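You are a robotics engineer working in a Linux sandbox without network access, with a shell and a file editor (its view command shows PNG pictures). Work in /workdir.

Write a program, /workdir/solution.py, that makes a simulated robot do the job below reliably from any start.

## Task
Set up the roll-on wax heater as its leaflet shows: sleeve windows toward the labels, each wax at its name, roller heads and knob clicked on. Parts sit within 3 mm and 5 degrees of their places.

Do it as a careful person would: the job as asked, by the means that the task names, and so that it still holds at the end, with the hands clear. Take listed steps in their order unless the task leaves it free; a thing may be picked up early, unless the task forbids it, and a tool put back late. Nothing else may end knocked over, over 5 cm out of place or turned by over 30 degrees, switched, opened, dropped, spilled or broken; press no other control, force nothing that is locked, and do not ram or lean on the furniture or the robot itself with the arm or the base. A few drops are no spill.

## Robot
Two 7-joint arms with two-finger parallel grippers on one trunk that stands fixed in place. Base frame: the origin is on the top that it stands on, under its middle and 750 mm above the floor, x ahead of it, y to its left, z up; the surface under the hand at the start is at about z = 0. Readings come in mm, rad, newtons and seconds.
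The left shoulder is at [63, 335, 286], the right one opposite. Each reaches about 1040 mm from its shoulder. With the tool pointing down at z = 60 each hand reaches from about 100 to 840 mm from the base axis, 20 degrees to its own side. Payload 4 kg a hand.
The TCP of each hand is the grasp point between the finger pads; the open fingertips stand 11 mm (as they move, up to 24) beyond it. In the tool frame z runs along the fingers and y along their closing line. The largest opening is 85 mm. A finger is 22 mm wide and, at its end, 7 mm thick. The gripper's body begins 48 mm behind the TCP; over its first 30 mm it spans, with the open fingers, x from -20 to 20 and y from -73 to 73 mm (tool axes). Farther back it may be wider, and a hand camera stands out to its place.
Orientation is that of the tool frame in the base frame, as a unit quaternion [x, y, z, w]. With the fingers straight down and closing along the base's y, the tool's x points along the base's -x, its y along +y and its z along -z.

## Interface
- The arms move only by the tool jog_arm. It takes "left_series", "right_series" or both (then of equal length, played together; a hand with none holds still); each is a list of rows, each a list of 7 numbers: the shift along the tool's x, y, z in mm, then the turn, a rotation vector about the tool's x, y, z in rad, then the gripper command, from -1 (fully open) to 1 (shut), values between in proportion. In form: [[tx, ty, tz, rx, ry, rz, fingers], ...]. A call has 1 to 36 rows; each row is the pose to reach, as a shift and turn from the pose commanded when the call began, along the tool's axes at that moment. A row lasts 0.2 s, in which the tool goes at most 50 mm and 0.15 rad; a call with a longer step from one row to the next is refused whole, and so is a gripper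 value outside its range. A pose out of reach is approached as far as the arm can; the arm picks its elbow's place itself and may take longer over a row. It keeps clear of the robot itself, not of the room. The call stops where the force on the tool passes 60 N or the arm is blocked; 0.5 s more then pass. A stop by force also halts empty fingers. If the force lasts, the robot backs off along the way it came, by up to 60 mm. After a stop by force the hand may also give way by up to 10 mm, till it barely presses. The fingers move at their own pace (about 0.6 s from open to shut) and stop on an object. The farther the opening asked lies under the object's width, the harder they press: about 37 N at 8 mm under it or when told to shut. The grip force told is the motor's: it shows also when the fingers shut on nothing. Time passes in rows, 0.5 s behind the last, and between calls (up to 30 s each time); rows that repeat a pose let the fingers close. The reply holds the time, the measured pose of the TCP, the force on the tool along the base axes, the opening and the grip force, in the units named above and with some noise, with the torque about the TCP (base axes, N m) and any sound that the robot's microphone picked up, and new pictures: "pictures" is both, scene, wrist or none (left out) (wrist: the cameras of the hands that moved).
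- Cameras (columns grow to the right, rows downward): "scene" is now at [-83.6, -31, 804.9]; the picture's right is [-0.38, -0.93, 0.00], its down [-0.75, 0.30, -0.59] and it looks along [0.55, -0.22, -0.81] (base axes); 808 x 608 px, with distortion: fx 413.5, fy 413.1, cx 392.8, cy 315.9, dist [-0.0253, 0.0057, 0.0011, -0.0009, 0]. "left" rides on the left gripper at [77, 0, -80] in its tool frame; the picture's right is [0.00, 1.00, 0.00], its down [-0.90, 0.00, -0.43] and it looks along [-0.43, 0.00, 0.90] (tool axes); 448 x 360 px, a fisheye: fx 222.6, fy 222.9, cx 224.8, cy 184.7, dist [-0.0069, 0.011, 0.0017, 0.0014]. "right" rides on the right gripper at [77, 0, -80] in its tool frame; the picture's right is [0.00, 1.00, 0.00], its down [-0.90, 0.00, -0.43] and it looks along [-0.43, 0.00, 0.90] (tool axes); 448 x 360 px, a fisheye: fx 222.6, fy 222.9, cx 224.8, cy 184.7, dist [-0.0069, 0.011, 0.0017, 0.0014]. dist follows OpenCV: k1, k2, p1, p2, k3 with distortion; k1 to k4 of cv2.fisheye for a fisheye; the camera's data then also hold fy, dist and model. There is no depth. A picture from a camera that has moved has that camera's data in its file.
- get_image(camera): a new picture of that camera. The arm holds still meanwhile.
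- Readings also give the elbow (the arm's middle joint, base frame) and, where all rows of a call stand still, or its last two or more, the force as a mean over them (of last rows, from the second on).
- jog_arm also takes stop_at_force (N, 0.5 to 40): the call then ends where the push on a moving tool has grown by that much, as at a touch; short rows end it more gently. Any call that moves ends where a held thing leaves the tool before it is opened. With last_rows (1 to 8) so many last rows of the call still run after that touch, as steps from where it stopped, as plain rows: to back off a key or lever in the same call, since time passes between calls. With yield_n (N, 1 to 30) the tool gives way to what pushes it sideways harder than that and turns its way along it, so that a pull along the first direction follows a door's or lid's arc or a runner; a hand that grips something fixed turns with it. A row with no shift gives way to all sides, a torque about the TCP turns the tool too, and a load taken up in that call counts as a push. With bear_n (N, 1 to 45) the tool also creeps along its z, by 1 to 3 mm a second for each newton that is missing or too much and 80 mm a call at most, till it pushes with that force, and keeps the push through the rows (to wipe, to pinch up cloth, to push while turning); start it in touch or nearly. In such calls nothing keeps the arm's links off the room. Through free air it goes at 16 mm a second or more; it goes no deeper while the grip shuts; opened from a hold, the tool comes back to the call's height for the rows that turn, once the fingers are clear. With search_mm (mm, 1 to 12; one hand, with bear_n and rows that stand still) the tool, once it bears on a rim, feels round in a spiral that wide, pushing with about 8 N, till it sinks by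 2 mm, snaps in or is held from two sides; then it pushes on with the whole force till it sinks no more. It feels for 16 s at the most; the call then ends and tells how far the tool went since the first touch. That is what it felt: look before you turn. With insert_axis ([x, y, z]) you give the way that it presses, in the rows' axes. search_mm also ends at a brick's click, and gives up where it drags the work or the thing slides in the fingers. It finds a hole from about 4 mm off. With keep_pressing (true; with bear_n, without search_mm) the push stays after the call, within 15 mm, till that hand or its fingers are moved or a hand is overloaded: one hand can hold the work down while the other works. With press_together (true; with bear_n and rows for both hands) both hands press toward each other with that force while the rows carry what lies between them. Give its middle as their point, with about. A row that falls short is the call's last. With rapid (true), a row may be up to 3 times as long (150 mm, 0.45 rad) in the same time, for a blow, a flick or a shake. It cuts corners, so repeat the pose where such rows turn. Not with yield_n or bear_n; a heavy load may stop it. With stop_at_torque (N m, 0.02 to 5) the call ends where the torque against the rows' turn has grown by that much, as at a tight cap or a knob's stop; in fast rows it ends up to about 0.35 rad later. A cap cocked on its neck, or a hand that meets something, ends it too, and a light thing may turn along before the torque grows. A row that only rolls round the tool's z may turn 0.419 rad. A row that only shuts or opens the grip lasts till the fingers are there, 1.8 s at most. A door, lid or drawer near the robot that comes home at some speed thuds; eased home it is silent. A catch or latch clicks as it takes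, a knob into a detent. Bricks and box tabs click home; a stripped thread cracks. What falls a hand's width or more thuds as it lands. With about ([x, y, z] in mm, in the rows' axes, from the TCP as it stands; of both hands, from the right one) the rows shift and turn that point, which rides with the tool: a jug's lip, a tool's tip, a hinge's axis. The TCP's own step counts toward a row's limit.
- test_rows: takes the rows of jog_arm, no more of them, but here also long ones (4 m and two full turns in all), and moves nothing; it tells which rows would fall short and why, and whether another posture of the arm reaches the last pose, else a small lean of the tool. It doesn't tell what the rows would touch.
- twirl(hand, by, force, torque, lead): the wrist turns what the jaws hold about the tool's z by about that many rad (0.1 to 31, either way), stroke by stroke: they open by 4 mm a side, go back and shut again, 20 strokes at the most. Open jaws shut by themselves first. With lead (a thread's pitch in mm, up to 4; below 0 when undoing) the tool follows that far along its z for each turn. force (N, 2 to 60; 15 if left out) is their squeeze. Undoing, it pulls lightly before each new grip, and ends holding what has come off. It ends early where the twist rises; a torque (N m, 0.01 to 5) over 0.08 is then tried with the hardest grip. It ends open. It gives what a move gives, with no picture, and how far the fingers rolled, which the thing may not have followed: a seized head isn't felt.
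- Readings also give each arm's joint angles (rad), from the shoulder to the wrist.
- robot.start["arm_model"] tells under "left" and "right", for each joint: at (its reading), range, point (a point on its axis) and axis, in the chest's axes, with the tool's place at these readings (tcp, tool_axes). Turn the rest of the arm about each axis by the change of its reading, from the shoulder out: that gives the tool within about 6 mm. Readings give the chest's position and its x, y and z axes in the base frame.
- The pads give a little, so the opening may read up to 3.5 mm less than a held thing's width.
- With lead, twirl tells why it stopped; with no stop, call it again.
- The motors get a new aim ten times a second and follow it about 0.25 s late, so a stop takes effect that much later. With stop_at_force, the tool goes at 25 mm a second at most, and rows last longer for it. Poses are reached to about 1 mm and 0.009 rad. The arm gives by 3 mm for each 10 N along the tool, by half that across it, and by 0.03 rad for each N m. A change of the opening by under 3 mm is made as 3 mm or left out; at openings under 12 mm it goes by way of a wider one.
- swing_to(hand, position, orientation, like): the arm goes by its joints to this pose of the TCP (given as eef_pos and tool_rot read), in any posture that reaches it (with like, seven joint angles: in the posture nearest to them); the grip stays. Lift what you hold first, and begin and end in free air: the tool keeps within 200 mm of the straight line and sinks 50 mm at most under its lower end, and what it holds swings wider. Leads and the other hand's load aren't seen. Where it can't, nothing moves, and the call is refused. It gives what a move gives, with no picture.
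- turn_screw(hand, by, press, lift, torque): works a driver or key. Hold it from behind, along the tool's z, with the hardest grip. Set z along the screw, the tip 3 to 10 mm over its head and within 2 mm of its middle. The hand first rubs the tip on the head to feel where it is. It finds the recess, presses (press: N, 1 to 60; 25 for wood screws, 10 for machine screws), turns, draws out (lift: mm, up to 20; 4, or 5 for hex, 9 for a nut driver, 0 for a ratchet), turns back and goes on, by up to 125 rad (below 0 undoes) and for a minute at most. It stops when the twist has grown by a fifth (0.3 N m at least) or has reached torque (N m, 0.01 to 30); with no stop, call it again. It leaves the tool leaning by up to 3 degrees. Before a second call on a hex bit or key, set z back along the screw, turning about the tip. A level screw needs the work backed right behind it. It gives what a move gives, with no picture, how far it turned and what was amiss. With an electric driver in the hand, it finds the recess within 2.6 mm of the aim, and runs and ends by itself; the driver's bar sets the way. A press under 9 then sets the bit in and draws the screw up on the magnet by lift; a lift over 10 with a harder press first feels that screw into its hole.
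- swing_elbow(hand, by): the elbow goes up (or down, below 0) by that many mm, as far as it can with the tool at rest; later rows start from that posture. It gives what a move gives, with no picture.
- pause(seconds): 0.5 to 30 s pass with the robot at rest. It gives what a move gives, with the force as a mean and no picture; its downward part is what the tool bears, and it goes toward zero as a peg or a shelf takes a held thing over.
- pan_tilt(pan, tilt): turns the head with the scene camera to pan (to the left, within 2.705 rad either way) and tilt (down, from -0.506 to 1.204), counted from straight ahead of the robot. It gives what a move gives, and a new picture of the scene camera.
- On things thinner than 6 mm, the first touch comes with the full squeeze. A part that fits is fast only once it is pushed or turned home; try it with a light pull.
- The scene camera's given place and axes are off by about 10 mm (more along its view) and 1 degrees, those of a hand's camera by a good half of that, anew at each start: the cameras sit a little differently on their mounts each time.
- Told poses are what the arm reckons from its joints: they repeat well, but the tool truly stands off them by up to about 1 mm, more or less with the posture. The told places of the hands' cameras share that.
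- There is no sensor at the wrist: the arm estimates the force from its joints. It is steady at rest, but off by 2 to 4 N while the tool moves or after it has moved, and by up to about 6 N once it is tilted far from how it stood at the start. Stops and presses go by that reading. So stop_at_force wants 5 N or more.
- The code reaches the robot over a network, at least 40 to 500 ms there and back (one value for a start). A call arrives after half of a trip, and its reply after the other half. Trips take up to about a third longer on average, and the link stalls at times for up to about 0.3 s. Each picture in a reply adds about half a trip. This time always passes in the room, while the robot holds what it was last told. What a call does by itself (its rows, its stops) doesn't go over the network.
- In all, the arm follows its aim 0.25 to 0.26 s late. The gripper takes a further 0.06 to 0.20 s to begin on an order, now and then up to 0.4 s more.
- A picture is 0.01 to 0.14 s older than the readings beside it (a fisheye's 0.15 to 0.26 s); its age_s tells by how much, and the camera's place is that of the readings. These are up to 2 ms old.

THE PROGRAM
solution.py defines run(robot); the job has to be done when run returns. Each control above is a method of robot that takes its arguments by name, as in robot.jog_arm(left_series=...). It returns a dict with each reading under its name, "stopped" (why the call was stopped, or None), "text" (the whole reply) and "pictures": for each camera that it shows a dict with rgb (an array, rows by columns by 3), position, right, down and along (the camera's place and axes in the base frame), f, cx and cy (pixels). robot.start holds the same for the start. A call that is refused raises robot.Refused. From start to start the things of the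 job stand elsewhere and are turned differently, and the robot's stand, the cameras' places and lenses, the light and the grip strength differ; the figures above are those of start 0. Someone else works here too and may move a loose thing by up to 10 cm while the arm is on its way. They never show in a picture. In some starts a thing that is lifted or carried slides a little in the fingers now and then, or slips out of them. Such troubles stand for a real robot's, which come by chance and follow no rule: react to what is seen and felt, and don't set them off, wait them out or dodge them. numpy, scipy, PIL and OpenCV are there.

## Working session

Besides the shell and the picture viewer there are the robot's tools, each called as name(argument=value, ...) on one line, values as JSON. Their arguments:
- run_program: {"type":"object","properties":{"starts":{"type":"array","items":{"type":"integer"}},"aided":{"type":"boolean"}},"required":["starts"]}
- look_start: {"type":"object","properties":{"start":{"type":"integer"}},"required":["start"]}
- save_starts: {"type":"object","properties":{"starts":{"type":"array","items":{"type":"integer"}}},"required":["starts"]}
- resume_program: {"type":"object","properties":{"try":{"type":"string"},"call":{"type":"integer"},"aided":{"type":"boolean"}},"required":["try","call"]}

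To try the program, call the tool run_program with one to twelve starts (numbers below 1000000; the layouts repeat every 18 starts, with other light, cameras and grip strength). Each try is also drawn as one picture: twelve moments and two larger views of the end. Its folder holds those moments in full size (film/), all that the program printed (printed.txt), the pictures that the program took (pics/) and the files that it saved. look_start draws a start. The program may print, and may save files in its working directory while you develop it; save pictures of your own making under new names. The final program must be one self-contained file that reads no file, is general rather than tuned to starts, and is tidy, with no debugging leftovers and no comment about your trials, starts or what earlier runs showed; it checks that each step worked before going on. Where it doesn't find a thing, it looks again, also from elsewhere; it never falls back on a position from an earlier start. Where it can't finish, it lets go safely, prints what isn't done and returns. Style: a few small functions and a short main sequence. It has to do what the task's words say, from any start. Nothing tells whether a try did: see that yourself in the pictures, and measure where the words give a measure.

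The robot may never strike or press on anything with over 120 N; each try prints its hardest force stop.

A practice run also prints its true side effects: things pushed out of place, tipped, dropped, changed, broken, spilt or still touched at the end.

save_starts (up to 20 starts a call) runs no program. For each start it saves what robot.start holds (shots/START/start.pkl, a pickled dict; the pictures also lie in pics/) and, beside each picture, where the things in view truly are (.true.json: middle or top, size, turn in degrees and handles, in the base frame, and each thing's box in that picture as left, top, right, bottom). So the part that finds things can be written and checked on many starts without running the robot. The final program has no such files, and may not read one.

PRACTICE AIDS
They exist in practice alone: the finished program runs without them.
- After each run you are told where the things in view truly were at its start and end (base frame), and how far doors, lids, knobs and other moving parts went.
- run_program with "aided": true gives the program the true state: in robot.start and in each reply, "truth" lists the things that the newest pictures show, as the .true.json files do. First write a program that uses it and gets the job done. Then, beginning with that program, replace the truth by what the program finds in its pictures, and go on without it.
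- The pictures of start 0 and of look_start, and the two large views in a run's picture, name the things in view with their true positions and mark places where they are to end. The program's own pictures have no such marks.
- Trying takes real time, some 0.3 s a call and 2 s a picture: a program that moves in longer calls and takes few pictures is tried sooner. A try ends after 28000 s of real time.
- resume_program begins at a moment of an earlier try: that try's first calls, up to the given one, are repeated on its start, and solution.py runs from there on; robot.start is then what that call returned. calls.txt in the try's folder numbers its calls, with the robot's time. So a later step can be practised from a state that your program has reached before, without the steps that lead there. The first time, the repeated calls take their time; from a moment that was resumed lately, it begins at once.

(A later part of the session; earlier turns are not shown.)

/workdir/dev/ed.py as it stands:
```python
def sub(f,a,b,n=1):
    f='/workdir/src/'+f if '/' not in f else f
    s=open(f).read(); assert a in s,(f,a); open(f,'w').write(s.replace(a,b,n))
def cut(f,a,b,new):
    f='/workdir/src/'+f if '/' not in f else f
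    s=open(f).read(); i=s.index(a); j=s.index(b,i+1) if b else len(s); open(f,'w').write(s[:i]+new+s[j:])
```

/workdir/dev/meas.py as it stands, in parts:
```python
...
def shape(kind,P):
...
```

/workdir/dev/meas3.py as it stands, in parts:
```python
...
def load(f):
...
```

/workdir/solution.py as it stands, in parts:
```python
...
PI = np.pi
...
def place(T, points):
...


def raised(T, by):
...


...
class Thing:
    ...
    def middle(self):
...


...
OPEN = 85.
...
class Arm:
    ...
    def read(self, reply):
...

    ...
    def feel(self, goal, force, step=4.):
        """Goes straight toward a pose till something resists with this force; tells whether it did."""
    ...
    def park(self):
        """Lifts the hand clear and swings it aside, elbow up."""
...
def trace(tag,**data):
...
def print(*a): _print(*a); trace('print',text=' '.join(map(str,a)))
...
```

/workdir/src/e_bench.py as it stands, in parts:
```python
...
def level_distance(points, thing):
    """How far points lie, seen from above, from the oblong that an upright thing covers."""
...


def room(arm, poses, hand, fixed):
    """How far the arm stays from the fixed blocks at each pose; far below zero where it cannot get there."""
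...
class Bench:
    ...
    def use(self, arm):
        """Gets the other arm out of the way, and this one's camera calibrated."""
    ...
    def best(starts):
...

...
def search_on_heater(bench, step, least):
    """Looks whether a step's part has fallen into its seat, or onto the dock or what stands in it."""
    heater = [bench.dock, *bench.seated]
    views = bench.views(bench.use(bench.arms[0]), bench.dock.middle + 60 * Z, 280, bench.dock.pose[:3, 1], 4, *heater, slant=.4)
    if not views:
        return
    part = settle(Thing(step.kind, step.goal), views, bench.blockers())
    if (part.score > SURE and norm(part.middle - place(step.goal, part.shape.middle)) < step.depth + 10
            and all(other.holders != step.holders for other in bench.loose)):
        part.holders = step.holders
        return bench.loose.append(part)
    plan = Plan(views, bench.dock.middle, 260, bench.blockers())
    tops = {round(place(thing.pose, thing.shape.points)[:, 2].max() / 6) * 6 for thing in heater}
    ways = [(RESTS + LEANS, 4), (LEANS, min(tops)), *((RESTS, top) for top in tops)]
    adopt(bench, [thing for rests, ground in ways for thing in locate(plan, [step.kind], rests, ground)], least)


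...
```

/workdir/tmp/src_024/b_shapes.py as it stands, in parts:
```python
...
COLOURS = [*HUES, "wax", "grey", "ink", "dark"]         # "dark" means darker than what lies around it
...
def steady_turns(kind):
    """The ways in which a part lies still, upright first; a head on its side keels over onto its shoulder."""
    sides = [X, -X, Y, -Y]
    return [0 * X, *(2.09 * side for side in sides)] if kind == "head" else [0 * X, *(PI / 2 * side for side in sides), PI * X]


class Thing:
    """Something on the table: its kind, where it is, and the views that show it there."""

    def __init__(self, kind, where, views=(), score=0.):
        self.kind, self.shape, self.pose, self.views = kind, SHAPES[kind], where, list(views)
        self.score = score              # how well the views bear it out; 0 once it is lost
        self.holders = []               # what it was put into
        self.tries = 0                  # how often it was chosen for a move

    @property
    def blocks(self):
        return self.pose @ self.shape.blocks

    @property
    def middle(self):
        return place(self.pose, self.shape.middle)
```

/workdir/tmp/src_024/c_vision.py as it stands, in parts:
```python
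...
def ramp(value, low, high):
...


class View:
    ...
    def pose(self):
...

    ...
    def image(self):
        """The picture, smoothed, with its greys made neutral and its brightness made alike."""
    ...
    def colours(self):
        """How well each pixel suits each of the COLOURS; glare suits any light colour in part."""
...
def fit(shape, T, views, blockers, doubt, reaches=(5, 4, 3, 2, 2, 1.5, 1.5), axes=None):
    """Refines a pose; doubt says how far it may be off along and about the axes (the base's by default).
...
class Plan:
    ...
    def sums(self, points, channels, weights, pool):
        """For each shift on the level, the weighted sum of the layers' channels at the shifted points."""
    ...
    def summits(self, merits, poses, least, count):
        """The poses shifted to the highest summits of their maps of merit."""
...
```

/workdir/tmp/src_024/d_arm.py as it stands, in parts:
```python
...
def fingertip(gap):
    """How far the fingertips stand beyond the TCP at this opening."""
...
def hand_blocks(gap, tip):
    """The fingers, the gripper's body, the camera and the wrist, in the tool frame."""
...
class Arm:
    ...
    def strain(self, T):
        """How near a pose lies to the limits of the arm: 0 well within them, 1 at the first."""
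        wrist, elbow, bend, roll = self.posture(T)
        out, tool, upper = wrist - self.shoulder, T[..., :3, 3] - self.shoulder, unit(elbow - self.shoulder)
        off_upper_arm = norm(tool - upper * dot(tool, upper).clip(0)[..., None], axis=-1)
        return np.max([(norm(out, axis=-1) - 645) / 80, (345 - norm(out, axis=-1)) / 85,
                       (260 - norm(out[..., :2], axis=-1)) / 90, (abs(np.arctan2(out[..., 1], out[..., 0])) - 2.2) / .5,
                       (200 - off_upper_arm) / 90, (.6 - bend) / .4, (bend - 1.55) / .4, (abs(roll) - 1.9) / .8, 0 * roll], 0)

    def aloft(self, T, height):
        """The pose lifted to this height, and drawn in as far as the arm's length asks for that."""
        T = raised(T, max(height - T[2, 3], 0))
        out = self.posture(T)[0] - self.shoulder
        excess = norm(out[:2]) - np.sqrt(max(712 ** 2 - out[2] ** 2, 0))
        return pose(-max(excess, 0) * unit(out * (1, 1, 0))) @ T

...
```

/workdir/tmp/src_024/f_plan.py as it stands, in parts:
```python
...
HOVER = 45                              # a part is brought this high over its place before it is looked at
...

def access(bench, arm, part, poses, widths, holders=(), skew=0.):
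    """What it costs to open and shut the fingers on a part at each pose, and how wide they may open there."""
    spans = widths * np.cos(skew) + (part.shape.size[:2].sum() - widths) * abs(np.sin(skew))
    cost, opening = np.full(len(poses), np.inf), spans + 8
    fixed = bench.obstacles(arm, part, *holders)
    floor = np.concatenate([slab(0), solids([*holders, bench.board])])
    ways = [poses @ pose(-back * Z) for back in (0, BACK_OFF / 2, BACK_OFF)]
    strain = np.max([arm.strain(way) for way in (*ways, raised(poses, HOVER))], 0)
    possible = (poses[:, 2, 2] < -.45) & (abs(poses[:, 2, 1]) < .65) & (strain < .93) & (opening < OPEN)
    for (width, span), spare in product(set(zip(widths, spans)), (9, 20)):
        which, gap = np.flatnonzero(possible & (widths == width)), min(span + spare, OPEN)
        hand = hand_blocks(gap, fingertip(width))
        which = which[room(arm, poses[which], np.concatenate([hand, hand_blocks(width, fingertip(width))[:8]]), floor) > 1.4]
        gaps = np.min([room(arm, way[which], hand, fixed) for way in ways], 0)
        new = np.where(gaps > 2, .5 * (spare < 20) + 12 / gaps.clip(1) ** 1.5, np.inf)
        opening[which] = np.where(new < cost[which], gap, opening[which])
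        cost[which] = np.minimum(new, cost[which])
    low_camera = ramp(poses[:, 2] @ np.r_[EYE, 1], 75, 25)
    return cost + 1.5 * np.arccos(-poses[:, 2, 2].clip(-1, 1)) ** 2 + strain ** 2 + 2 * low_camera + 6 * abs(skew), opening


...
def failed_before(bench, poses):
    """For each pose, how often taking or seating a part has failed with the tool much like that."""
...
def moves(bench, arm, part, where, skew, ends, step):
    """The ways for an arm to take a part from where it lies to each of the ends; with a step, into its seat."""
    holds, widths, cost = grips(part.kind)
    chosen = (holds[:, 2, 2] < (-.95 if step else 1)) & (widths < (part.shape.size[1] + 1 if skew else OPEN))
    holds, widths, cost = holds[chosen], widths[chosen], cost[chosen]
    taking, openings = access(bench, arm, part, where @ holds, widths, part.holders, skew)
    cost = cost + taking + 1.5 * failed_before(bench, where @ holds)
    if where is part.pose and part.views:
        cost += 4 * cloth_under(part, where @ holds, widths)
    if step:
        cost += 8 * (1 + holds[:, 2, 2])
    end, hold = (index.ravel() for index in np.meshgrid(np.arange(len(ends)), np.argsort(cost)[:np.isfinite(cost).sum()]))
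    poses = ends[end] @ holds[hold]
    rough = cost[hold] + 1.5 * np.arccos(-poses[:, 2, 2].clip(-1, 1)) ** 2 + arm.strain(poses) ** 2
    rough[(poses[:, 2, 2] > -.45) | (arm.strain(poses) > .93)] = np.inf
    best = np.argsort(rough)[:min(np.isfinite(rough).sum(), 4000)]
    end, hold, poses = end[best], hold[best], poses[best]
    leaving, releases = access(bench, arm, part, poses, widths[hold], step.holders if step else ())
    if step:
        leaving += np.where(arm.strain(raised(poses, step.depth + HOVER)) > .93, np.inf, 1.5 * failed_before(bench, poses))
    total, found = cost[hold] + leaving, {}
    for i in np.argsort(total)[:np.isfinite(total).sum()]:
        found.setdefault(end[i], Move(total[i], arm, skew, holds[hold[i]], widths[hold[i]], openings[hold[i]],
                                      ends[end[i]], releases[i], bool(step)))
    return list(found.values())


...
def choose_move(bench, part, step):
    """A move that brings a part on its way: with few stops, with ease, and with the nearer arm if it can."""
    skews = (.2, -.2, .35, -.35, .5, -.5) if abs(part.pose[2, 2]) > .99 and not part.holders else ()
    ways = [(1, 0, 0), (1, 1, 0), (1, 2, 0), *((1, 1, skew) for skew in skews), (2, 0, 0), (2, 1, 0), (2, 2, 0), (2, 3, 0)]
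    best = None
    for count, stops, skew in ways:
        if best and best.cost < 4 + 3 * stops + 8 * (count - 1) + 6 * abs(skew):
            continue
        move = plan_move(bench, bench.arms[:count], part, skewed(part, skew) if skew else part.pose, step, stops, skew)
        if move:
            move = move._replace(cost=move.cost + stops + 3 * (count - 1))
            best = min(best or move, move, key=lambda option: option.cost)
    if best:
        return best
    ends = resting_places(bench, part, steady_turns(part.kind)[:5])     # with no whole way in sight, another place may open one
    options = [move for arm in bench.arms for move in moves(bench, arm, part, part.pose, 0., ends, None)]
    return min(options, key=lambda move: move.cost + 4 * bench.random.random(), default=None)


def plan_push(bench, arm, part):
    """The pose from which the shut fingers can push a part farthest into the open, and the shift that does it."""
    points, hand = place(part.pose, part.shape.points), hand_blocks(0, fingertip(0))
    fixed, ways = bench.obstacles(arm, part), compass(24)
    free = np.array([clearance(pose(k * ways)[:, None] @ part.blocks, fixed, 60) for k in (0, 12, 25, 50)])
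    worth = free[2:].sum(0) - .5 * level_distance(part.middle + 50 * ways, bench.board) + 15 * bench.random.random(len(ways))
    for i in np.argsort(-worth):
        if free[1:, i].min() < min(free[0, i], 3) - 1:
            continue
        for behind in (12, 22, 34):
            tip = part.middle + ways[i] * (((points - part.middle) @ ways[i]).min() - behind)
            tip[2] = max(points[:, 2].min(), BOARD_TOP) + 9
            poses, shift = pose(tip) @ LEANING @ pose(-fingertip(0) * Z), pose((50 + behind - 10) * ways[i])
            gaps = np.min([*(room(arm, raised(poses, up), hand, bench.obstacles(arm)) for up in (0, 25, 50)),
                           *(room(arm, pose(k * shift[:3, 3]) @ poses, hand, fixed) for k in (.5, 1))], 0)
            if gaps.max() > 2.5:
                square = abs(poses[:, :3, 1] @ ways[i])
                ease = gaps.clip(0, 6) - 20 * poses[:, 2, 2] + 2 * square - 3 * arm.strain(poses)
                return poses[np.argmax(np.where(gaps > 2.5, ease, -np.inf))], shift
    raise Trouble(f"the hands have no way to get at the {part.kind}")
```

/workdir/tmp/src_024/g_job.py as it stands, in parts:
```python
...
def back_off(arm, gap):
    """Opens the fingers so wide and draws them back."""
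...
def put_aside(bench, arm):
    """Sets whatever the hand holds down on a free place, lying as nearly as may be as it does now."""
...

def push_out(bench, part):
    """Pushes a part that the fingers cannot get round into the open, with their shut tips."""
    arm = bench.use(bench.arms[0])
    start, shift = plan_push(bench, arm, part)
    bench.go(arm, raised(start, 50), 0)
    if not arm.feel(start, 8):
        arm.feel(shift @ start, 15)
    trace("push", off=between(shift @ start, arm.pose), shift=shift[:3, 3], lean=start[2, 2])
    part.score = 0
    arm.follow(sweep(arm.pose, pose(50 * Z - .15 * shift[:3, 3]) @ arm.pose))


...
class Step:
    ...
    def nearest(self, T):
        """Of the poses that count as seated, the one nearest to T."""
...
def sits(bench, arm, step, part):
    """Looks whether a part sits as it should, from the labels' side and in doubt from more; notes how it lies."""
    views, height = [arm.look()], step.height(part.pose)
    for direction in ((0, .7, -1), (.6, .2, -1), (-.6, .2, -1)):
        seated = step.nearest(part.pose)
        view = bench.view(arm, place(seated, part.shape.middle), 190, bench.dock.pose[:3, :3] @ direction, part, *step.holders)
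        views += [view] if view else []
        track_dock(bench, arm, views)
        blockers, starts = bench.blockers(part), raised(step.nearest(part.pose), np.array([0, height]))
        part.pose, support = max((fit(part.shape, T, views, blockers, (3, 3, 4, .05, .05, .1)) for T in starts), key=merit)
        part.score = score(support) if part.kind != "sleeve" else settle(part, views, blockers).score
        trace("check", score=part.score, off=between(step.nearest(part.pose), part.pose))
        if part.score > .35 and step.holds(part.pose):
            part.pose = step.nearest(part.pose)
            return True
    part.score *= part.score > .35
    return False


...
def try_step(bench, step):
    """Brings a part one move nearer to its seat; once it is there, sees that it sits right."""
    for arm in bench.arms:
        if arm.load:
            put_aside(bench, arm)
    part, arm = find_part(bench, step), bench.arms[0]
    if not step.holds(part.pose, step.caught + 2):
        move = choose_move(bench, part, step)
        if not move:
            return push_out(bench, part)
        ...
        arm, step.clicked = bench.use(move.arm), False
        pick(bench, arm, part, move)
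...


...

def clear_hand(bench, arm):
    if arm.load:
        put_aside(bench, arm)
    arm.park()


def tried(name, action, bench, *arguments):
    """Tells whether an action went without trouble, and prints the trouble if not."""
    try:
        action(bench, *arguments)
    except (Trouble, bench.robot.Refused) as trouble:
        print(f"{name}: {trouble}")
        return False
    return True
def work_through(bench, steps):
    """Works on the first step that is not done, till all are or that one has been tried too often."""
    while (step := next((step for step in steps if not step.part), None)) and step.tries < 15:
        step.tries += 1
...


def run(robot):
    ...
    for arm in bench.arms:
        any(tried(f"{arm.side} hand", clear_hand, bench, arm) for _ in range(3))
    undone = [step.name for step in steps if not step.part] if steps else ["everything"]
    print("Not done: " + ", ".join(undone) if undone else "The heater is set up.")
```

```bash
cd /workdir && cat > tmp/e.py <<'EOF'
exec(open('/workdir/dev/ed.py').read())
cut('f_plan.py','''    if best:
        return best
    ends = resting_places''','''

def plan_push''','''    return best
''')
sub('g_job.py','''def clear_hand(bench, arm):
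    if arm.load:
        put_aside(bench, arm)
    arm.park()
''','''def clear_hand(bench, arm):
    if arm.load:
        put_aside(bench, arm)
    arm.park()


def let_go(bench, arm):
    """Lowers what the hand still holds till something bears it, lets go and leaves."""
    if arm.load:
        arm.feel(raised(arm.pose, -arm.load.middle[2]), 6, 3)
        back_off(arm, min(arm.gap + 10, OPEN))
    clear_hand(bench, arm)
''')
sub('g_job.py','''        any(tried(f"{arm.side} hand", clear_hand, bench, arm) for _ in range(3))
''','''        if not any(tried(f"{arm.side} hand", way, bench, arm) for way in (clear_hand, clear_hand, let_go)):
            print(f"Not done: the {arm.side} hand is not parked.")
''')
sub('g_job.py','step.tries < 15','step.tries < 24')
sub('g_job.py','''def push_out(bench, part):''','''def empty_hands(bench):
    for arm in bench.arms:
        if arm.load:
            put_aside(bench, arm)


def push_out(bench, part):''')
sub('g_job.py','''    for arm in bench.arms:
        if arm.load:
            put_aside(bench, arm)
    part, arm = find_part''','''    empty_hands(bench)
    part, arm = find_part''')
sub('g_job.py','''    for arm in bench.arms:
        if arm.load:
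            put_aside(bench, arm)
    part = step.part''','''    empty_hands(bench)
    part = step.part''')
EOF
python3 tmp/e.py; cat > final.sh <<'EOF'
#!/bin/sh
cd /workdir && cat src/*.py | grep -v '^ *trace(' > solution.py && python3 -m py_compile solution.py && echo "final built, $(wc -l < solution.py) lines"
EOF
chmod +x final.sh; ./final.sh; for f in src/*.py; do grep -v '^ *trace(' $f | awk -v f=$(basename $f) 'length>120{print f": "$0}'; done
```

```text
final built, 1633 lines
b_shapes.py:         return points, np.where(smooth[:, None], -shown, -averted), self.chamfer * crease * np.where(wide, .15, .6), shows
b_shapes.py:     return [0 * X, *(2.09 * side for side in sides)] if kind == "head" else [0 * X, *(PI / 2 * side for side in sides), PI * X]
c_vision.py: LIKELY, SURE, CLEAR = .45, .55, .7      # scores from which a part is worth a closer look, counts as seen, and is well fitted
c_vision.py:     column, row = np.clip(line[:, 1:-5].round().astype(int), 0, np.array(view.image.shape[1::-1]) - 1).transpose(2, 0, 1)
c_vision.py:     suits = view.colours[colour[:, None], row, column] / 255 * ((colour != COLOURS.index("dark"))[:, None] | (rise.sum(2) > 0))
c_vision.py:                 total += cv2.merge([m * weight for m in (*(np.array([xx - yy, 2 * xy]) / (xx + yy + .05 ** 2)), *tints)])
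c_vision.py:         return [pose((*spots[i], 0)) @ poses[which[rows[i], columns[i]]] for i in np.argsort(-best[rows, columns])[:count]]
c_vision.py:         return next(iter(self.summits((self.sums(place(T, points), ink, weights, 4) for T in poses), poses, .24, 1)), None)
c_vision.py:                 sightings.append((view.told, inv(view.pose) @ T, np.linalg.cholesky(inv(inv(matrix + .001 * np.eye(6)) + arm_error)).T))
c_vision.py:     free = max((fit(shape, T, thing.views, blockers, (8, 8, 6, .2, .2, .2)) for T in (thing.pose, *(T for T, _ in flat))), key=merit)
d_arm.py:            @ pose(turn=np.arange(24)[:, None] * PI / 12 * Z) @ DOWN).reshape(-1, 4, 4)     # turns of a hand that points down
d_arm.py:     """Poses from A to B, over the spots via, in steps that fit one row each; the roll goes the short or the long way."""
d_arm.py:                        (200 - off_upper_arm) / 90, (.6 - bend) / .4, (bend - 1.55) / .4, (abs(roll) - 1.9) / .8, 0 * roll], 0)
e_bench.py:         """Ways across to the goal: the spots passed, the length in rows, and a toll for a load over the heater or far off the board."""
e_bench.py:         lanes = [place(dock, place(inv(dock), ends[first:]) * X + y * Y)[:, :2] for y in (-120, 120) for first in (0, 1)]
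e_bench.py:         arcs = [[arm.shoulder[:2] + r * np.array([np.cos(a), np.sin(a)])] for r in (300, 420, 540) for a in np.arange(-5, 6) * .4]
e_bench.py:             risk = sum(ramp(level_distance(spots, thing), safe, unsafe).sum() for thing, safe, unsafe in zones if arm.load)
e_bench.py:                 options += [(rows + max(length, turning) + toll, up, long_way, via, down) for via, length, toll in detours]
e_bench.py:             views = bench.views(bench.arms[0], dock.middle, 370, dock.pose[:3, :3] @ (1, heading, 0), 3, dock, slant=.36)
e_bench.py:     ring = [(220, 160), (440, 160), (440, -160), (220, -160), (0, -160), (-220, -160), (-440, -160), (-440, 160), (-220, 160)]
e_bench.py:     views = bench.views(bench.use(bench.arms[0]), bench.dock.middle + 60 * Z, 280, bench.dock.pose[:3, 1], 4, *heater, slant=.4)
f_plan.py:         which = which[room(arm, poses[which], np.concatenate([hand, hand_blocks(width, fingertip(width))[:8]]), floor) > 1.4]
f_plan.py:     return cost + 1.5 * np.arccos(-poses[:, 2, 2].clip(-1, 1)) ** 2 + strain ** 2 + 2 * low_camera + 6 * abs(skew), opening
f_plan.py:     points = np.einsum("nij,nkj->nki", poses[:, :3], tips * np.c_[0 * widths + 1, widths / 2 + 12, np.ones((len(widths), 2))][:, None])
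f_plan.py:         left = np.where((free > 30) & (abs(spots[:, :2]) + spread < bench.board.shape.size[:2] / 2 - 10).all(1), worth, -np.inf)
f_plan.py:     end, hold = (index.ravel() for index in np.meshgrid(np.arange(len(ends)), np.argsort(cost)[:np.isfinite(cost).sum()]))
f_plan.py:         leaving += np.where(arm.strain(raised(poses, step.depth + HOVER)) > .93, np.inf, 1.5 * failed_before(bench, poses))
f_plan.py:     ways = [(1, 0, 0), (1, 1, 0), (1, 2, 0), *((1, 1, skew) for skew in skews), (2, 0, 0), (2, 1, 0), (2, 2, 0), (2, 3, 0)]
f_plan.py:     worth = free[2:].sum(0) - .5 * level_distance(part.middle + 50 * ways, bench.board) + 15 * bench.random.random(len(ways))
g_job.py:         give_up_grip(bench, arm, goal, move.opening, f"the fingers shut to {arm.gap:.0f} mm, which is not the {part.kind}")
g_job.py:         return norm(off[:2]) < 4 and -3 < off[2] < height and norm(off[3:5]) < .09 and (abs(off[5]) < .09 or self.kind == "knob")
g_job.py:         view = bench.view(arm, place(seated, part.shape.middle), 190, bench.dock.pose[:3, :3] @ direction, part, *step.holders)
g_job.py:         part.pose, support = max((fit(part.shape, T, views, blockers, (3, 3, 4, .05, .05, .1)) for T in starts), key=merit)
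```

```bash
cd /workdir && cat > tmp/e.py <<'EOF'
exec(open('/workdir/dev/ed.py').read())
B,C,D,E,F,G='b_shapes.py c_vision.py d_arm.py e_bench.py f_plan.py g_job.py'.split()
sub(B,'''        return points, np.where(smooth[:, None], -shown, -averted), self.chamfer * crease * np.where(wide, .15, .6), shows''',
'''        slack = self.chamfer * crease * np.where(wide, .15, .6)
        return points, np.where(smooth[:, None], -shown, -averted), slack, shows''')
cut(B,'''    sides = [X, -X, Y, -Y]''','''

class Thing''','''    if kind == "head":
        return [0 * X, *(2.09 * side for side in (X, -X, Y, -Y))]
    return [0 * X, *(PI / 2 * side for side in (X, -X, Y, -Y)), PI * X]
''')
sub(C,'# scores from which a part is worth a closer look, counts as seen, and is well fitted','# scores of a part that is worth a closer look, is seen, is well fitted')
sub(C,'''    column, row = np.clip(line[:, 1:-5].round().astype(int), 0, np.array(view.image.shape[1::-1]) - 1).transpose(2, 0, 1)
    suits = view.colours[colour[:, None], row, column] / 255 * ((colour != COLOURS.index("dark"))[:, None] | (rise.sum(2) > 0))
''','''    last = np.array(view.image.shape[1::-1]) - 1
    column, row = np.clip(line[:, 1:-5].round().astype(int), 0, last).transpose(2, 0, 1)
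    suits = view.colours[colour[:, None], row, column] / 255
    suits *= (colour != COLOURS.index("dark"))[:, None] | (rise.sum(2) > 0)
''')
sub(C,'''                total += cv2.merge([m * weight for m in (*(np.array([xx - yy, 2 * xy]) / (xx + yy + .05 ** 2)), *tints)])''',
'''                edges = np.array([xx - yy, 2 * xy]) / (xx + yy + .05 ** 2)
                total += cv2.merge([m * weight for m in (*edges, *tints)])''')
sub(C,'''        return [pose((*spots[i], 0)) @ poses[which[rows[i], columns[i]]] for i in np.argsort(-best[rows, columns])[:count]]''',
'''        highest = np.argsort(-best[rows, columns])[:count]
        return [pose((*spots[i], 0)) @ poses[which[rows[i], columns[i]]] for i in highest]''')
sub(C,'''        return next(iter(self.summits((self.sums(place(T, points), ink, weights, 4) for T in poses), poses, .24, 1)), None)''',
'''        merits = (self.sums(place(T, points), ink, weights, 4) for T in poses)
        return next(iter(self.summits(merits, poses, .24, 1)), None)''')
sub(C,'''                sightings.append((view.told, inv(view.pose) @ T, np.linalg.cholesky(inv(inv(matrix + .001 * np.eye(6)) + arm_error)).T))''',
'''                certainty = inv(inv(matrix + .001 * np.eye(6)) + arm_error)
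                sightings.append((view.told, inv(view.pose) @ T, np.linalg.cholesky(certainty).T))''')
sub(C,'''    free = max((fit(shape, T, thing.views, blockers, (8, 8, 6, .2, .2, .2)) for T in (thing.pose, *(T for T, _ in flat))), key=merit)''',
'''    starts = [thing.pose, *(T for T, _ in flat)]
    free = max((fit(shape, T, thing.views, blockers, (8, 8, 6, .2, .2, .2)) for T in starts), key=merit)''')
sub(D,'''.reshape(-1, 4, 4)     # turns of a hand that points down''','''.reshape(-1, 4, 4)  # a hand pointing down''')
sub(D,'''"""Poses from A to B, over the spots via, in steps that fit one row each; the roll goes the short or the long way."""''','''"""Poses from A to B over the spots via, a row apart; the roll goes the short or the long way."""''')
cut(D,'''        return np.max([(norm(out, axis=-1) - 645)''','''
    def aloft''','''        reach, bearing = norm(out, axis=-1), abs(np.arctan2(out[..., 1], out[..., 0]))
        return np.max([(reach - 645) / 80, (345 - reach) / 85, (260 - norm(out[..., :2], axis=-1)) / 90,
                       (bearing - 2.2) / .5, (200 - off_upper_arm) / 90, (.6 - bend) / .4, (bend - 1.55) / .4,
                       (abs(roll) - 1.9) / .8, 0 * roll], 0)
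''')
sub(E,'''"""Ways across to the goal: the spots passed, the length in rows, and a toll for a load over the heater or far off the board."""''',
'''"""Ways across to the goal: the spots passed, the length in rows, and a toll for where a load could fall."""''')
sub(E,'''        lanes = [place(dock, place(inv(dock), ends[first:]) * X + y * Y)[:, :2] for y in''','''        lanes = [place(dock, place(inv(dock), ends[first:]) * X + y * Y)[:, :2]
                 for y in''')
sub(E,'''np.sin(a)])] for r in (300''','''np.sin(a)])]
                for r in (300''')
sub(E,'''            risk = sum(ramp(level_distance(spots, thing), safe, unsafe).sum() for thing, safe, unsafe in zones if arm.load)
            ways.append((via, len(spots), 3 * risk + 3''','''            risk = sum(ramp(level_distance(spots, thing), safe, unsafe).sum() for thing, safe, unsafe in zones)
            ways.append((via, len(spots), 3 * risk * bool(arm.load) + 3''')
sub(E,'''up, long_way, via, down) for via, length''','''up, long_way, via, down)
                            for via, length''')
sub(E,'''            views = bench.views(bench.arms[0], dock.middle, 370, dock.pose[:3, :3] @ (1, heading, 0), 3, dock, slant=.36)''',
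'''            along = dock.pose[:3, :3] @ (1, heading, 0)
            views = bench.views(bench.arms[0], dock.middle, 370, along, 3, dock, slant=.36)''')
sub(E,'''(0, -160), (-220, -160)''','''(0, -160),
            (-220, -160)''')
sub(E,'''    heater = [bench.dock, *bench.seated]
    views = bench.views(bench.use(bench.arms[0]), bench''','''    arm, heater = bench.use(bench.arms[0]), [bench.dock, *bench.seated]
    views = bench.views(arm, bench''')
sub(F,'''        which = which[room(arm, poses[which], np.concatenate([hand, hand_blocks(width, fingertip(width))[:8]]), floor) > 1.4]''',
'''        open_and_shut = np.concatenate([hand, hand_blocks(width, fingertip(width))[:8]])
        which = which[room(arm, poses[which], open_and_shut, floor) > 1.4]''')
sub(F,'''def access(''','''def lean_cost(poses):
    return 1.5 * np.arccos(-poses[:, 2, 2].clip(-1, 1)) ** 2


def cheapest(costs):
    """The indices of the finite costs, the least first."""
    return np.argsort(costs)[:np.isfinite(costs).sum()]


def access(''')
sub(F,'''    return cost + 1.5 * np.arccos(-poses[:, 2, 2].clip(-1, 1)) ** 2 + strain''','''    return cost + lean_cost(poses) + strain''')
sub(F,'''cost[hold] + 1.5 * np.arccos(-poses[:, 2, 2].clip(-1, 1)) ** 2 +''','''cost[hold] + lean_cost(poses) +''')
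sub(F,'np.argsort(cost)[:np.isfinite(cost).sum()]','cheapest(cost)')
sub(F,'np.argsort(rough)[:min(np.isfinite(rough).sum(), 4000)]','cheapest(rough)[:4000]')
sub(F,'np.argsort(total)[:np.isfinite(total).sum()]','cheapest(total)')
sub(F,'''    points = np.einsum("nij,nkj->nki", poses[:, :3], tips * np.c_[0 * widths + 1, widths / 2 + 12, np.ones((len(widths), 2))][:, None])''',
'''    spread = np.c_[0 * widths + 1, widths / 2 + 12, np.ones((len(widths), 2))]
    points = np.einsum("nij,nkj->nki", poses[:, :3], tips * spread[:, None])''')
sub(F,'''        left = np.where((free > 30) & (abs(spots[:, :2]) + spread < bench.board.shape.size[:2] / 2 - 10).all(1), worth, -np.inf)''',
'''        on_board = (abs(spots[:, :2]) + spread < bench.board.shape.size[:2] / 2 - 10).all(1)
        left = np.where((free > 30) & on_board, worth, -np.inf)''')
sub(F,'''        leaving += np.where(arm.strain(raised(poses, step.depth + HOVER)) > .93, np.inf, 1.5 * failed_before(bench, poses))''',
'''        leaving += 1.5 * failed_before(bench, poses)
        leaving[arm.strain(raised(poses, step.depth + HOVER)) > .93] = np.inf''')
sub(F,'''for skew in skews), (2, 0, 0)''','''for skew in skews),
            (2, 0, 0)''')
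sub(F,'''    worth = free[2:].sum(0) - .5 * level_distance(part.middle + 50 * ways, bench.board) + 15 * bench.random.random(len(ways))
    for i in np.argsort(-worth):''','''    worth = free[2:].sum(0) - .5 * level_distance(part.middle + 50 * ways, bench.board)
    for i in np.argsort(-worth - 15 * bench.random.random(len(ways))):''')
sub(G,'''f"the fingers shut to {arm.gap:.0f} mm, which is not the {part.kind}")''','''f"the fingers hold {arm.gap:.0f} mm, not the {part.kind}")''')
sub(G,'''        return norm(off[:2]) < 4 and -3 < off[2] < height and norm(off[3:5]) < .09 and (abs(off[5]) < .09 or self.kind == "knob")''',
'''        square = norm(off[3:5]) < .09 and (abs(off[5]) < .09 or self.kind == "knob")
        return norm(off[:2]) < 4 and -3 < off[2] < height and square''')
sub(G,'''        seated = step.nearest(part.pose)
        view = bench.view(arm, place(seated, part.shape.middle), 190,''','''        middle = place(step.nearest(part.pose), part.shape.middle)
        view = bench.view(arm, middle, 190,''')
sub(G,'''        part.pose, support = max((fit(part.shape, T, views, blockers, (3, 3, 4, .05, .05, .1)) for T in starts), key=merit)''',
'''        fits = [fit(part.shape, T, views, blockers, (3, 3, 4, .05, .05, .1)) for T in starts]
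        part.pose, support = max(fits, key=merit)''')
EOF
python3 tmp/e.py; ./final.sh; awk 'length>120' solution.py; cat > dev/lint.py <<'EOF'
import ast,collections,builtins
t=ast.parse(open('/workdir/solution.py').read())
loads=collections.Counter(n.id for n in ast.walk(t) if isinstance(n,ast.Name) and isinstance(n.ctx,ast.Load)); attrs=collections.Counter(n.attr for n in ast.walk(t) if isinstance(n,ast.Attribute) and isinstance(n.ctx,ast.Load))
G=set(dir(builtins))
for n in t.body:
    names=[n.name] if hasattr(n,'name') else [a.asname or a.name for a in n.names] if hasattr(n,'names') else [x.id for tg in getattr(n,'targets',[]) for x in ast.walk(tg) if isinstance(x,ast.Name)]
    G|=set(names)
    for x in names:
        if not loads[x] and x!='run': print('unused global',x)
L=[]
for f in ast.walk(t):
    if isinstance(f,ast.FunctionDef):
        L.append((f.end_lineno-f.lineno+1,f.name))
        st={n.id for n in ast.walk(f) if isinstance(n,ast.Name) and isinstance(n.ctx,ast.Store)}|{a.arg for a in ast.walk(f) if isinstance(a,ast.arg)}|{g.name for g in ast.walk(f) if isinstance(g,ast.FunctionDef) and g is not f}|{h.name for h in ast.walk(f) if isinstance(h,ast.ExceptHandler)}
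        ld={n.id for n in ast.walk(f) if isinstance(n,ast.Name) and isinstance(n.ctx,ast.Load)}
        if st-ld-{'_','self'}: print('unused in',f.name,st-ld-{'_','self'})
        if f.col_offset==0 or f.args.args and f.args.args[0].arg=='self':
            if ld-st-G: print('undefined in',f.name,ld-st-G)
        if not loads[f.name] and not attrs[f.name] and f.name not in('run','__init__'): print('unused def',f.name)
for n in ast.walk(t):
    if isinstance(n,ast.Attribute) and isinstance(n.ctx,ast.Store) and not attrs[n.attr]: print('unread attr',n.attr)
print(len(L),sorted(L)[::-1][:8])
EOF
python3 dev/lint.py; grep -n -i -E "trace|truth|open\(|pickle|debug|trial|earlier run" solution.py
```

```text
final built, 1664 lines
149 [(47, 'match_edges'), (32, 'inspect'), (28, 'route'), (28, 'find_part'), (26, 'moves'), (23, 'try_step'), (23, 'calibrate'), (22, 'plan_move')]
```

```bash
cd /workdir && ls && cat final.sh && wc -l src/* solution.py && python3 dev/lint.py && (timeout 500 python3 dev/t_mem.py 023_start82 | tail -25)
```

```text
__pycache__
build.sh
dev
final.sh
pics
runs
shots
solution.py
src
start0
tmp
#!/bin/sh
cd /workdir && cat src/*.py | grep -v '^ *trace(' > solution.py && python3 -m py_compile solution.py && echo "final built, $(wc -l < solution.py) lines"
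   103 src/a_geometry.py
   129 src/b_shapes.py
   341 src/c_vision.py
   170 src/d_arm.py
   316 src/e_bench.py
   199 src/f_plan.py
   425 src/g_job.py
  1664 solution.py
  3347 total
149 [(47, 'match_edges'), (32, 'inspect'), (28, 'route'), (28, 'find_part'), (26, 'moves'), (23, 'try_step'), (23, 'calibrate'), (22, 'plan_move')]
import (91, 91)Traceback (most recent call last):
  File "/workdir/dev/t_mem.py", line 30, in <module>
    b=Bench(Fake(sys.argv[1])); take_stock(b); print('end',rss(),[(t.kind,round(t.score,2)) for t in b.loose])
                                ~~~~~~~~~~^^^
  File "/workdir/tmp/all.py", line 974, in take_stock
    find_dock(bench)
    ~~~~~~~~~^^^^^^^
  File "/workdir/dev/t_mem.py", line 27, in g
    t=time.time(); r=f(*a,**k); print(fn,rss(),'%.0fs'%(time.time()-t),flush=True); return r
                     ~^^^^^^^^
  File "/workdir/tmp/all.py", line 932, in find_dock
    views = bench.views(bench.arms[0], dock.middle, 370, along, 3, dock, slant=.36)
  File "/workdir/tmp/all.py", line 867, in views
    views = [self.view(arm, target, distance, slant * direction - Z, *but) for direction in directions]
             ~~~~~~~~~^^^^^^^^^^^^^^^^^^^^^^^^^^^^^^^^^^^^^^^^^^^^^^^^^^^^
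  File "/workdir/tmp/all.py", line 858, in view
    path = self.route(arm, goal, arm.gap if arm.load else OPEN)
  File "/workdir/tmp/all.py", line 824, in route
    detours, options = self.detours(arm, goal), []
                       ~~~~~~~~~~~~^^^^^^^^^^^
  File "/workdir/tmp/all.py", line 804, in detours
    risk = sum(ramp(level_distance(spots, thing), safe, unsafe).sum() for thing, safe, unsafe in zones)
  File "/workdir/tmp/all.py", line 804, in <genexpr>
    risk = sum(ramp(level_distance(spots, thing), safe, unsafe).sum() for thing, safe, unsafe in zones)
                    ~~~~~~~~~~~~~~^^^^^^^^^^^^^^
  File "/workdir/tmp/all.py", line 758, in level_distance
    own, points = thing.shape.points[:, :2], place(inv(thing.pose), points)[:, :2]
                  ^^^^^^^^^^^
AttributeError: 'NoneType' object has no attribute 'shape'
```

```bash
cd /workdir && cat src/f_plan.py
```

```text
# ---------------------------------------------------------------- choosing how to hold and carry a part

HOLDS = {"knob": ((10,), (6, 3, 0)),    # where on a part's axis the fingers aim, and how far their tips go past that
         "sleeve": ((72, 82, 44, 16, 6), (10, 4, -2, -8, -14)),
         **{wax: ((91, 70, 51, 30, 12), (10, 4, -2, -8, -14)) for wax in WAXES},
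         "head": ((6,), (4.3, 2, 0, -2, -4)),
         "cover": ((12,), (7, 4, 1, -2))}
BACK_OFF = 50                           # a hand comes to a part, and leaves it, along its fingers from this far
HOVER = 45                              # a part is brought this high over its place before it is looked at
Move = namedtuple("Move", "cost arm skew grip width opening end release seats")


@cache
def grips(kind):
    """All ways to hold a part: the tool's poses in its frame, the widths held, and a cost for poor holds."""
    shape, (anchors, depths) = SHAPES[kind], HOLDS[kind]
    yaws = np.arange(0, 2 * PI, PI / 12 if kind == "knob" else PI / 2)
    yaw, pitch, anchor, depth = np.array(list(product(yaws, np.arange(24) * PI / 12, anchors, depths))).T
    widths = np.where(abs(np.cos(yaw)) > .5, *shape.size[1::-1]).round() if kind != "knob" else 0 * yaw + 30
    tips = pose(anchor[:, None] * Z, yaw[:, None] * Z) @ pose(turn=pitch[:, None] * Y) @ DOWN @ pose(depth[:, None] * Z)
    pad = np.array([(x, 0, -z, 1) for x in np.arange(-10, 11, 2) for z in np.arange(1, 36, 2)]).T
    area = 4 * (abs(inv(shape.blocks[0]) @ tips @ pad)[:, :3].max(1) < 1).sum(1)
    palm = clearance(tips[:, None] @ block((-20, 20), (-40, 40), (-120, -48)), shape.blocks)
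    good = (area > 80) & (palm > 0)
    cost = 1 - np.minimum(area / 450, 1) + .02 * (depths[0] - depth) + .4 * (widths > shape.size[1] + 1)
    return (tips @ pose(-fingertip(widths)[:, None] * Z))[good], widths[good], cost[good]


def skewed(part, skew):
    """The pose of a part after the closing fingers have turned it on the spot by this angle."""
    return pose(part.middle, skew * Z) @ pose(-part.middle) @ part.pose


def lean_cost(poses):
    return 1.5 * np.arccos(-poses[:, 2, 2].clip(-1, 1)) ** 2


def cheapest(costs):
    """The indices of the finite costs, the least first."""
    return np.argsort(costs)[:np.isfinite(costs).sum()]


def access(bench, arm, part, poses, widths, holders=(), skew=0.):
    """What it costs to open and shut the fingers on a part at each pose, and how wide they may open there."""
    spans = widths * np.cos(skew) + (part.shape.size[:2].sum() - widths) * abs(np.sin(skew))
    cost, opening = np.full(len(poses), np.inf), spans + 8
    fixed = bench.obstacles(arm, part, *holders)
    floor = np.concatenate([slab(0), solids([*holders, bench.board])])
    ways = [poses @ pose(-back * Z) for back in (0, BACK_OFF / 2, BACK_OFF)]
    strain = np.max([arm.strain(way) for way in (*ways, raised(poses, HOVER))], 0)
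    possible = (poses[:, 2, 2] < -.45) & (abs(poses[:, 2, 1]) < .65) & (strain < .93) & (opening < OPEN)
    for (width, span), spare in product(set(zip(widths, spans)), (9, 20)):
        which, gap = np.flatnonzero(possible & (widths == width)), min(span + spare, OPEN)
        hand = hand_blocks(gap, fingertip(width))
        open_and_shut = np.concatenate([hand, hand_blocks(width, fingertip(width))[:8]])
        which = which[room(arm, poses[which], open_and_shut, floor) > 1.4]
        gaps = np.min([room(arm, way[which], hand, fixed) for way in ways], 0)
        new = np.where(gaps > 2, .5 * (spare < 20) + 12 / gaps.clip(1) ** 1.5, np.inf)
        opening[which] = np.where(new < cost[which], gap, opening[which])
        cost[which] = np.minimum(new, cost[which])
    low_camera = ramp(poses[:, 2] @ np.r_[EYE, 1], 75, 25)
    return cost + lean_cost(poses) + strain ** 2 + 2 * low_camera + 6 * abs(skew), opening


def cloth_under(part, poses, widths):
    """For each pose, how much of the place for the open fingertips shows the colour of the towel."""
    tips = np.array([(x, side, 25, 1) for x in (-12, 12) for side in (-1, 1)], float)
    spread = np.c_[0 * widths + 1, widths / 2 + 12, np.ones((len(widths), 2))]
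    points = np.einsum("nij,nkj->nki", poses[:, :3], tips * spread[:, None])
    shown = [cv2.remap(view.colours[COLOURS.index("teal")], np.float32(view.project(points)), None, cv2.INTER_NEAREST)
             for view in part.views]
    return np.min(shown, 0).mean(1) / 255


def failed_before(bench, poses):
    """For each pose, how often taking or seating a part has failed with the tool much like that."""
    return sum((abs(poses[:, :3, 1] @ T[:3, 1]) > .9) & (poses[:, :3, 2] @ T[:3, 2] > .95)
               & (norm(np.cross(poses[:, :3, 3] - T[:3, 3], T[:3, 2]), axis=1) < 20) for T in bench.failed_holds)


def resting_places(bench, part, turns):
    """Poses in which the part could be set down on free parts of the board, turned in these ways."""
    board, shape = bench.board.pose, part.shape
    spots = np.array([(x, y, BOARD_TOP) for x in range(-340, 341, 20) for y in range(-60, 61, 15)])
    level = raised(board, -board[2, 3])
    others = np.concatenate([TRUNK, solids(bench.things(part))])
    free = clearance((level @ pose(spots))[:, None] @ block((-1, 1), (-1, 1), (2, 110)), others, 110)
    worth = free - .25 * abs(norm((place(level, spots) - bench.arms[0].shoulder)[:, :2], axis=1) - 450)
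    poses = []
    for turn, yaw in product(turns, np.arange(12) * PI / 6):
        rest = pose(turn=yaw * Z) @ resting(shape, turn, 0)
        spread = abs((rest @ shape.blocks[0])[:2, :3]).sum(1)
        on_board = (abs(spots[:, :2]) + spread < bench.board.shape.size[:2] / 2 - 10).all(1)
        left = np.where((free > 30) & on_board, worth, -np.inf)
        for _ in range(6):
            if np.isfinite(left).any():
                spot = spots[left.argmax()]
                poses.append(level @ pose(spot) @ rest)
                left[norm(spots - spot, axis=1) < 70] = -np.inf
    poses = np.reshape(poses, (-1, 4, 4))
    return poses[clearance(poses[:, None] @ shape.blocks, others) > 12]


def moves(bench, arm, part, where, skew, ends, step):
    """The ways for an arm to take a part from where it lies to each of the ends; with a step, into its seat."""
    holds, widths, cost = grips(part.kind)
    chosen = (holds[:, 2, 2] < (-.95 if step else 1)) & (widths < (part.shape.size[1] + 1 if skew else OPEN))
    holds, widths, cost = holds[chosen], widths[chosen], cost[chosen]
    taking, openings = access(bench, arm, part, where @ holds, widths, part.holders, skew)
    cost = cost + taking + 1.5 * failed_before(bench, where @ holds)
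    if where is part.pose and part.views:
        cost += 4 * cloth_under(part, where @ holds, widths)
    if step:
        cost += 8 * (1 + holds[:, 2, 2])
    end, hold = (index.ravel() for index in np.meshgrid(np.arange(len(ends)), cheapest(cost)))
    poses = ends[end] @ holds[hold]
    rough = cost[hold] + lean_cost(poses) + arm.strain(poses) ** 2
    rough[(poses[:, 2, 2] > -.45) | (arm.strain(poses) > .93)] = np.inf
    best = cheapest(rough)[:4000]
    end, hold, poses = end[best], hold[best], poses[best]
    leaving, releases = access(bench, arm, part, poses, widths[hold], step.holders if step else ())
    if step:
        leaving += 1.5 * failed_before(bench, poses)
        leaving[arm.strain(raised(poses, step.depth + HOVER)) > .93] = np.inf
    total, found = cost[hold] + leaving, {}
    for i in cheapest(total):
        found.setdefault(end[i], Move(total[i], arm, skew, holds[hold[i]], widths[hold[i]], openings[hold[i]],
                                      ends[end[i]], releases[i], bool(step)))
    return list(found.values())


def righted(part, T):
    """The pose into which a part drops when it is let go on the board at the pose T, upright or nearly so."""
    turn = Rotation.align_vectors(Z, T[:3, 2])[0] * Rotation.from_matrix(T[:3, :3])
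    return pose(place(T, part.shape.middle) * (1, 1, 0)) @ resting(part.shape, turn.as_rotvec(), BOARD_TOP)


def plan_move(bench, arms, part, where, step, stops, skew=0.):
    """The first of the moves that take a part to its seat with so many stops to set it down; None if there are none.

    At the last stop it stands upright; a low part may be let go there leaning, for it rights itself.
    """
    if not stops:
        ends = step.goal @ pose(turn=step.turns[:, None] * Z)
        options = [move for arm in arms for move in moves(bench, arm, part, where, skew, ends, step)]
        return min(options, key=lambda move: move.cost, default=None)
    leans = [.5 * way for way in compass(4) if part.shape.size[2] < 30 and where[2, 2] < .7]
    ends = resting_places(bench, part, [0 * X, *leans] if stops == 1 else steady_turns(part.kind)[:5])
    options = [move._replace(cost=move.cost + (.7 < move.end[2, 2] < .99))
               for arm in arms for move in moves(bench, arm, part, where, skew, ends, None)]
    options.sort(key=lambda move: move.cost)
    scored = []
    for move in options[::len(options) // 40 + 1][:40 // stops]:
        onward = plan_move(bench, arms, part, righted(part, move.end) if stops == 1 else move.end, step, stops - 1)
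        if onward:
            scored.append(move._replace(cost=move.cost + onward.cost))
        if len(scored) > 3:
            break
    return min(scored, key=lambda move: move.cost, default=None)


def choose_move(bench, part, step):
    """A move that brings a part on its way: with few stops, with ease, and with the nearer arm if it can."""
    skews = (.2, -.2, .35, -.35, .5, -.5) if abs(part.pose[2, 2]) > .99 and not part.holders else ()
    ways = [(1, 0, 0), (1, 1, 0), (1, 2, 0), *((1, 1, skew) for skew in skews),
            (2, 0, 0), (2, 1, 0), (2, 2, 0), (2, 3, 0)]
    best = None
    for count, stops, skew in ways:
        if best and best.cost < 4 + 3 * stops + 8 * (count - 1) + 6 * abs(skew):
            continue
        move = plan_move(bench, bench.arms[:count], part, skewed(part, skew) if skew else part.pose, step, stops, skew)
        if move:
            move = move._replace(cost=move.cost + stops + 3 * (count - 1))
            best = min(best or move, move, key=lambda option: option.cost)
    return best


def plan_push(bench, arm, part):
    """The pose from which the shut fingers can push a part farthest into the open, and the shift that does it."""
    points, hand = place(part.pose, part.shape.points), hand_blocks(0, fingertip(0))
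    fixed, ways = bench.obstacles(arm, part), compass(24)
    free = np.array([clearance(pose(k * ways)[:, None] @ part.blocks, fixed, 60) for k in (0, 12, 25, 50)])
    worth = free[2:].sum(0) - .5 * level_distance(part.middle + 50 * ways, bench.board)
    for i in np.argsort(-worth - 15 * bench.random.random(len(ways))):
        if free[1:, i].min() < min(free[0, i], 3) - 1:
            continue
        for behind in (12, 22, 34):
            tip = part.middle + ways[i] * (((points - part.middle) @ ways[i]).min() - behind)
            tip[2] = max(points[:, 2].min(), BOARD_TOP) + 9
            poses, shift = pose(tip) @ LEANING @ pose(-fingertip(0) * Z), pose((50 + behind - 10) * ways[i])
            gaps = np.min([*(room(arm, raised(poses, up), hand, bench.obstacles(arm)) for up in (0, 25, 50)),
                           *(room(arm, pose(k * shift[:3, 3]) @ poses, hand, fixed) for k in (.5, 1))], 0)
            if gaps.max() > 2.5:
                square = abs(poses[:, :3, 1] @ ways[i])
                ease = gaps.clip(0, 6) - 20 * poses[:, 2, 2] + 2 * square - 3 * arm.strain(poses)
                return poses[np.argmax(np.where(gaps > 2.5, ease, -np.inf))], shift
    raise Trouble(f"the hands have no way to get at the {part.kind}")
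```

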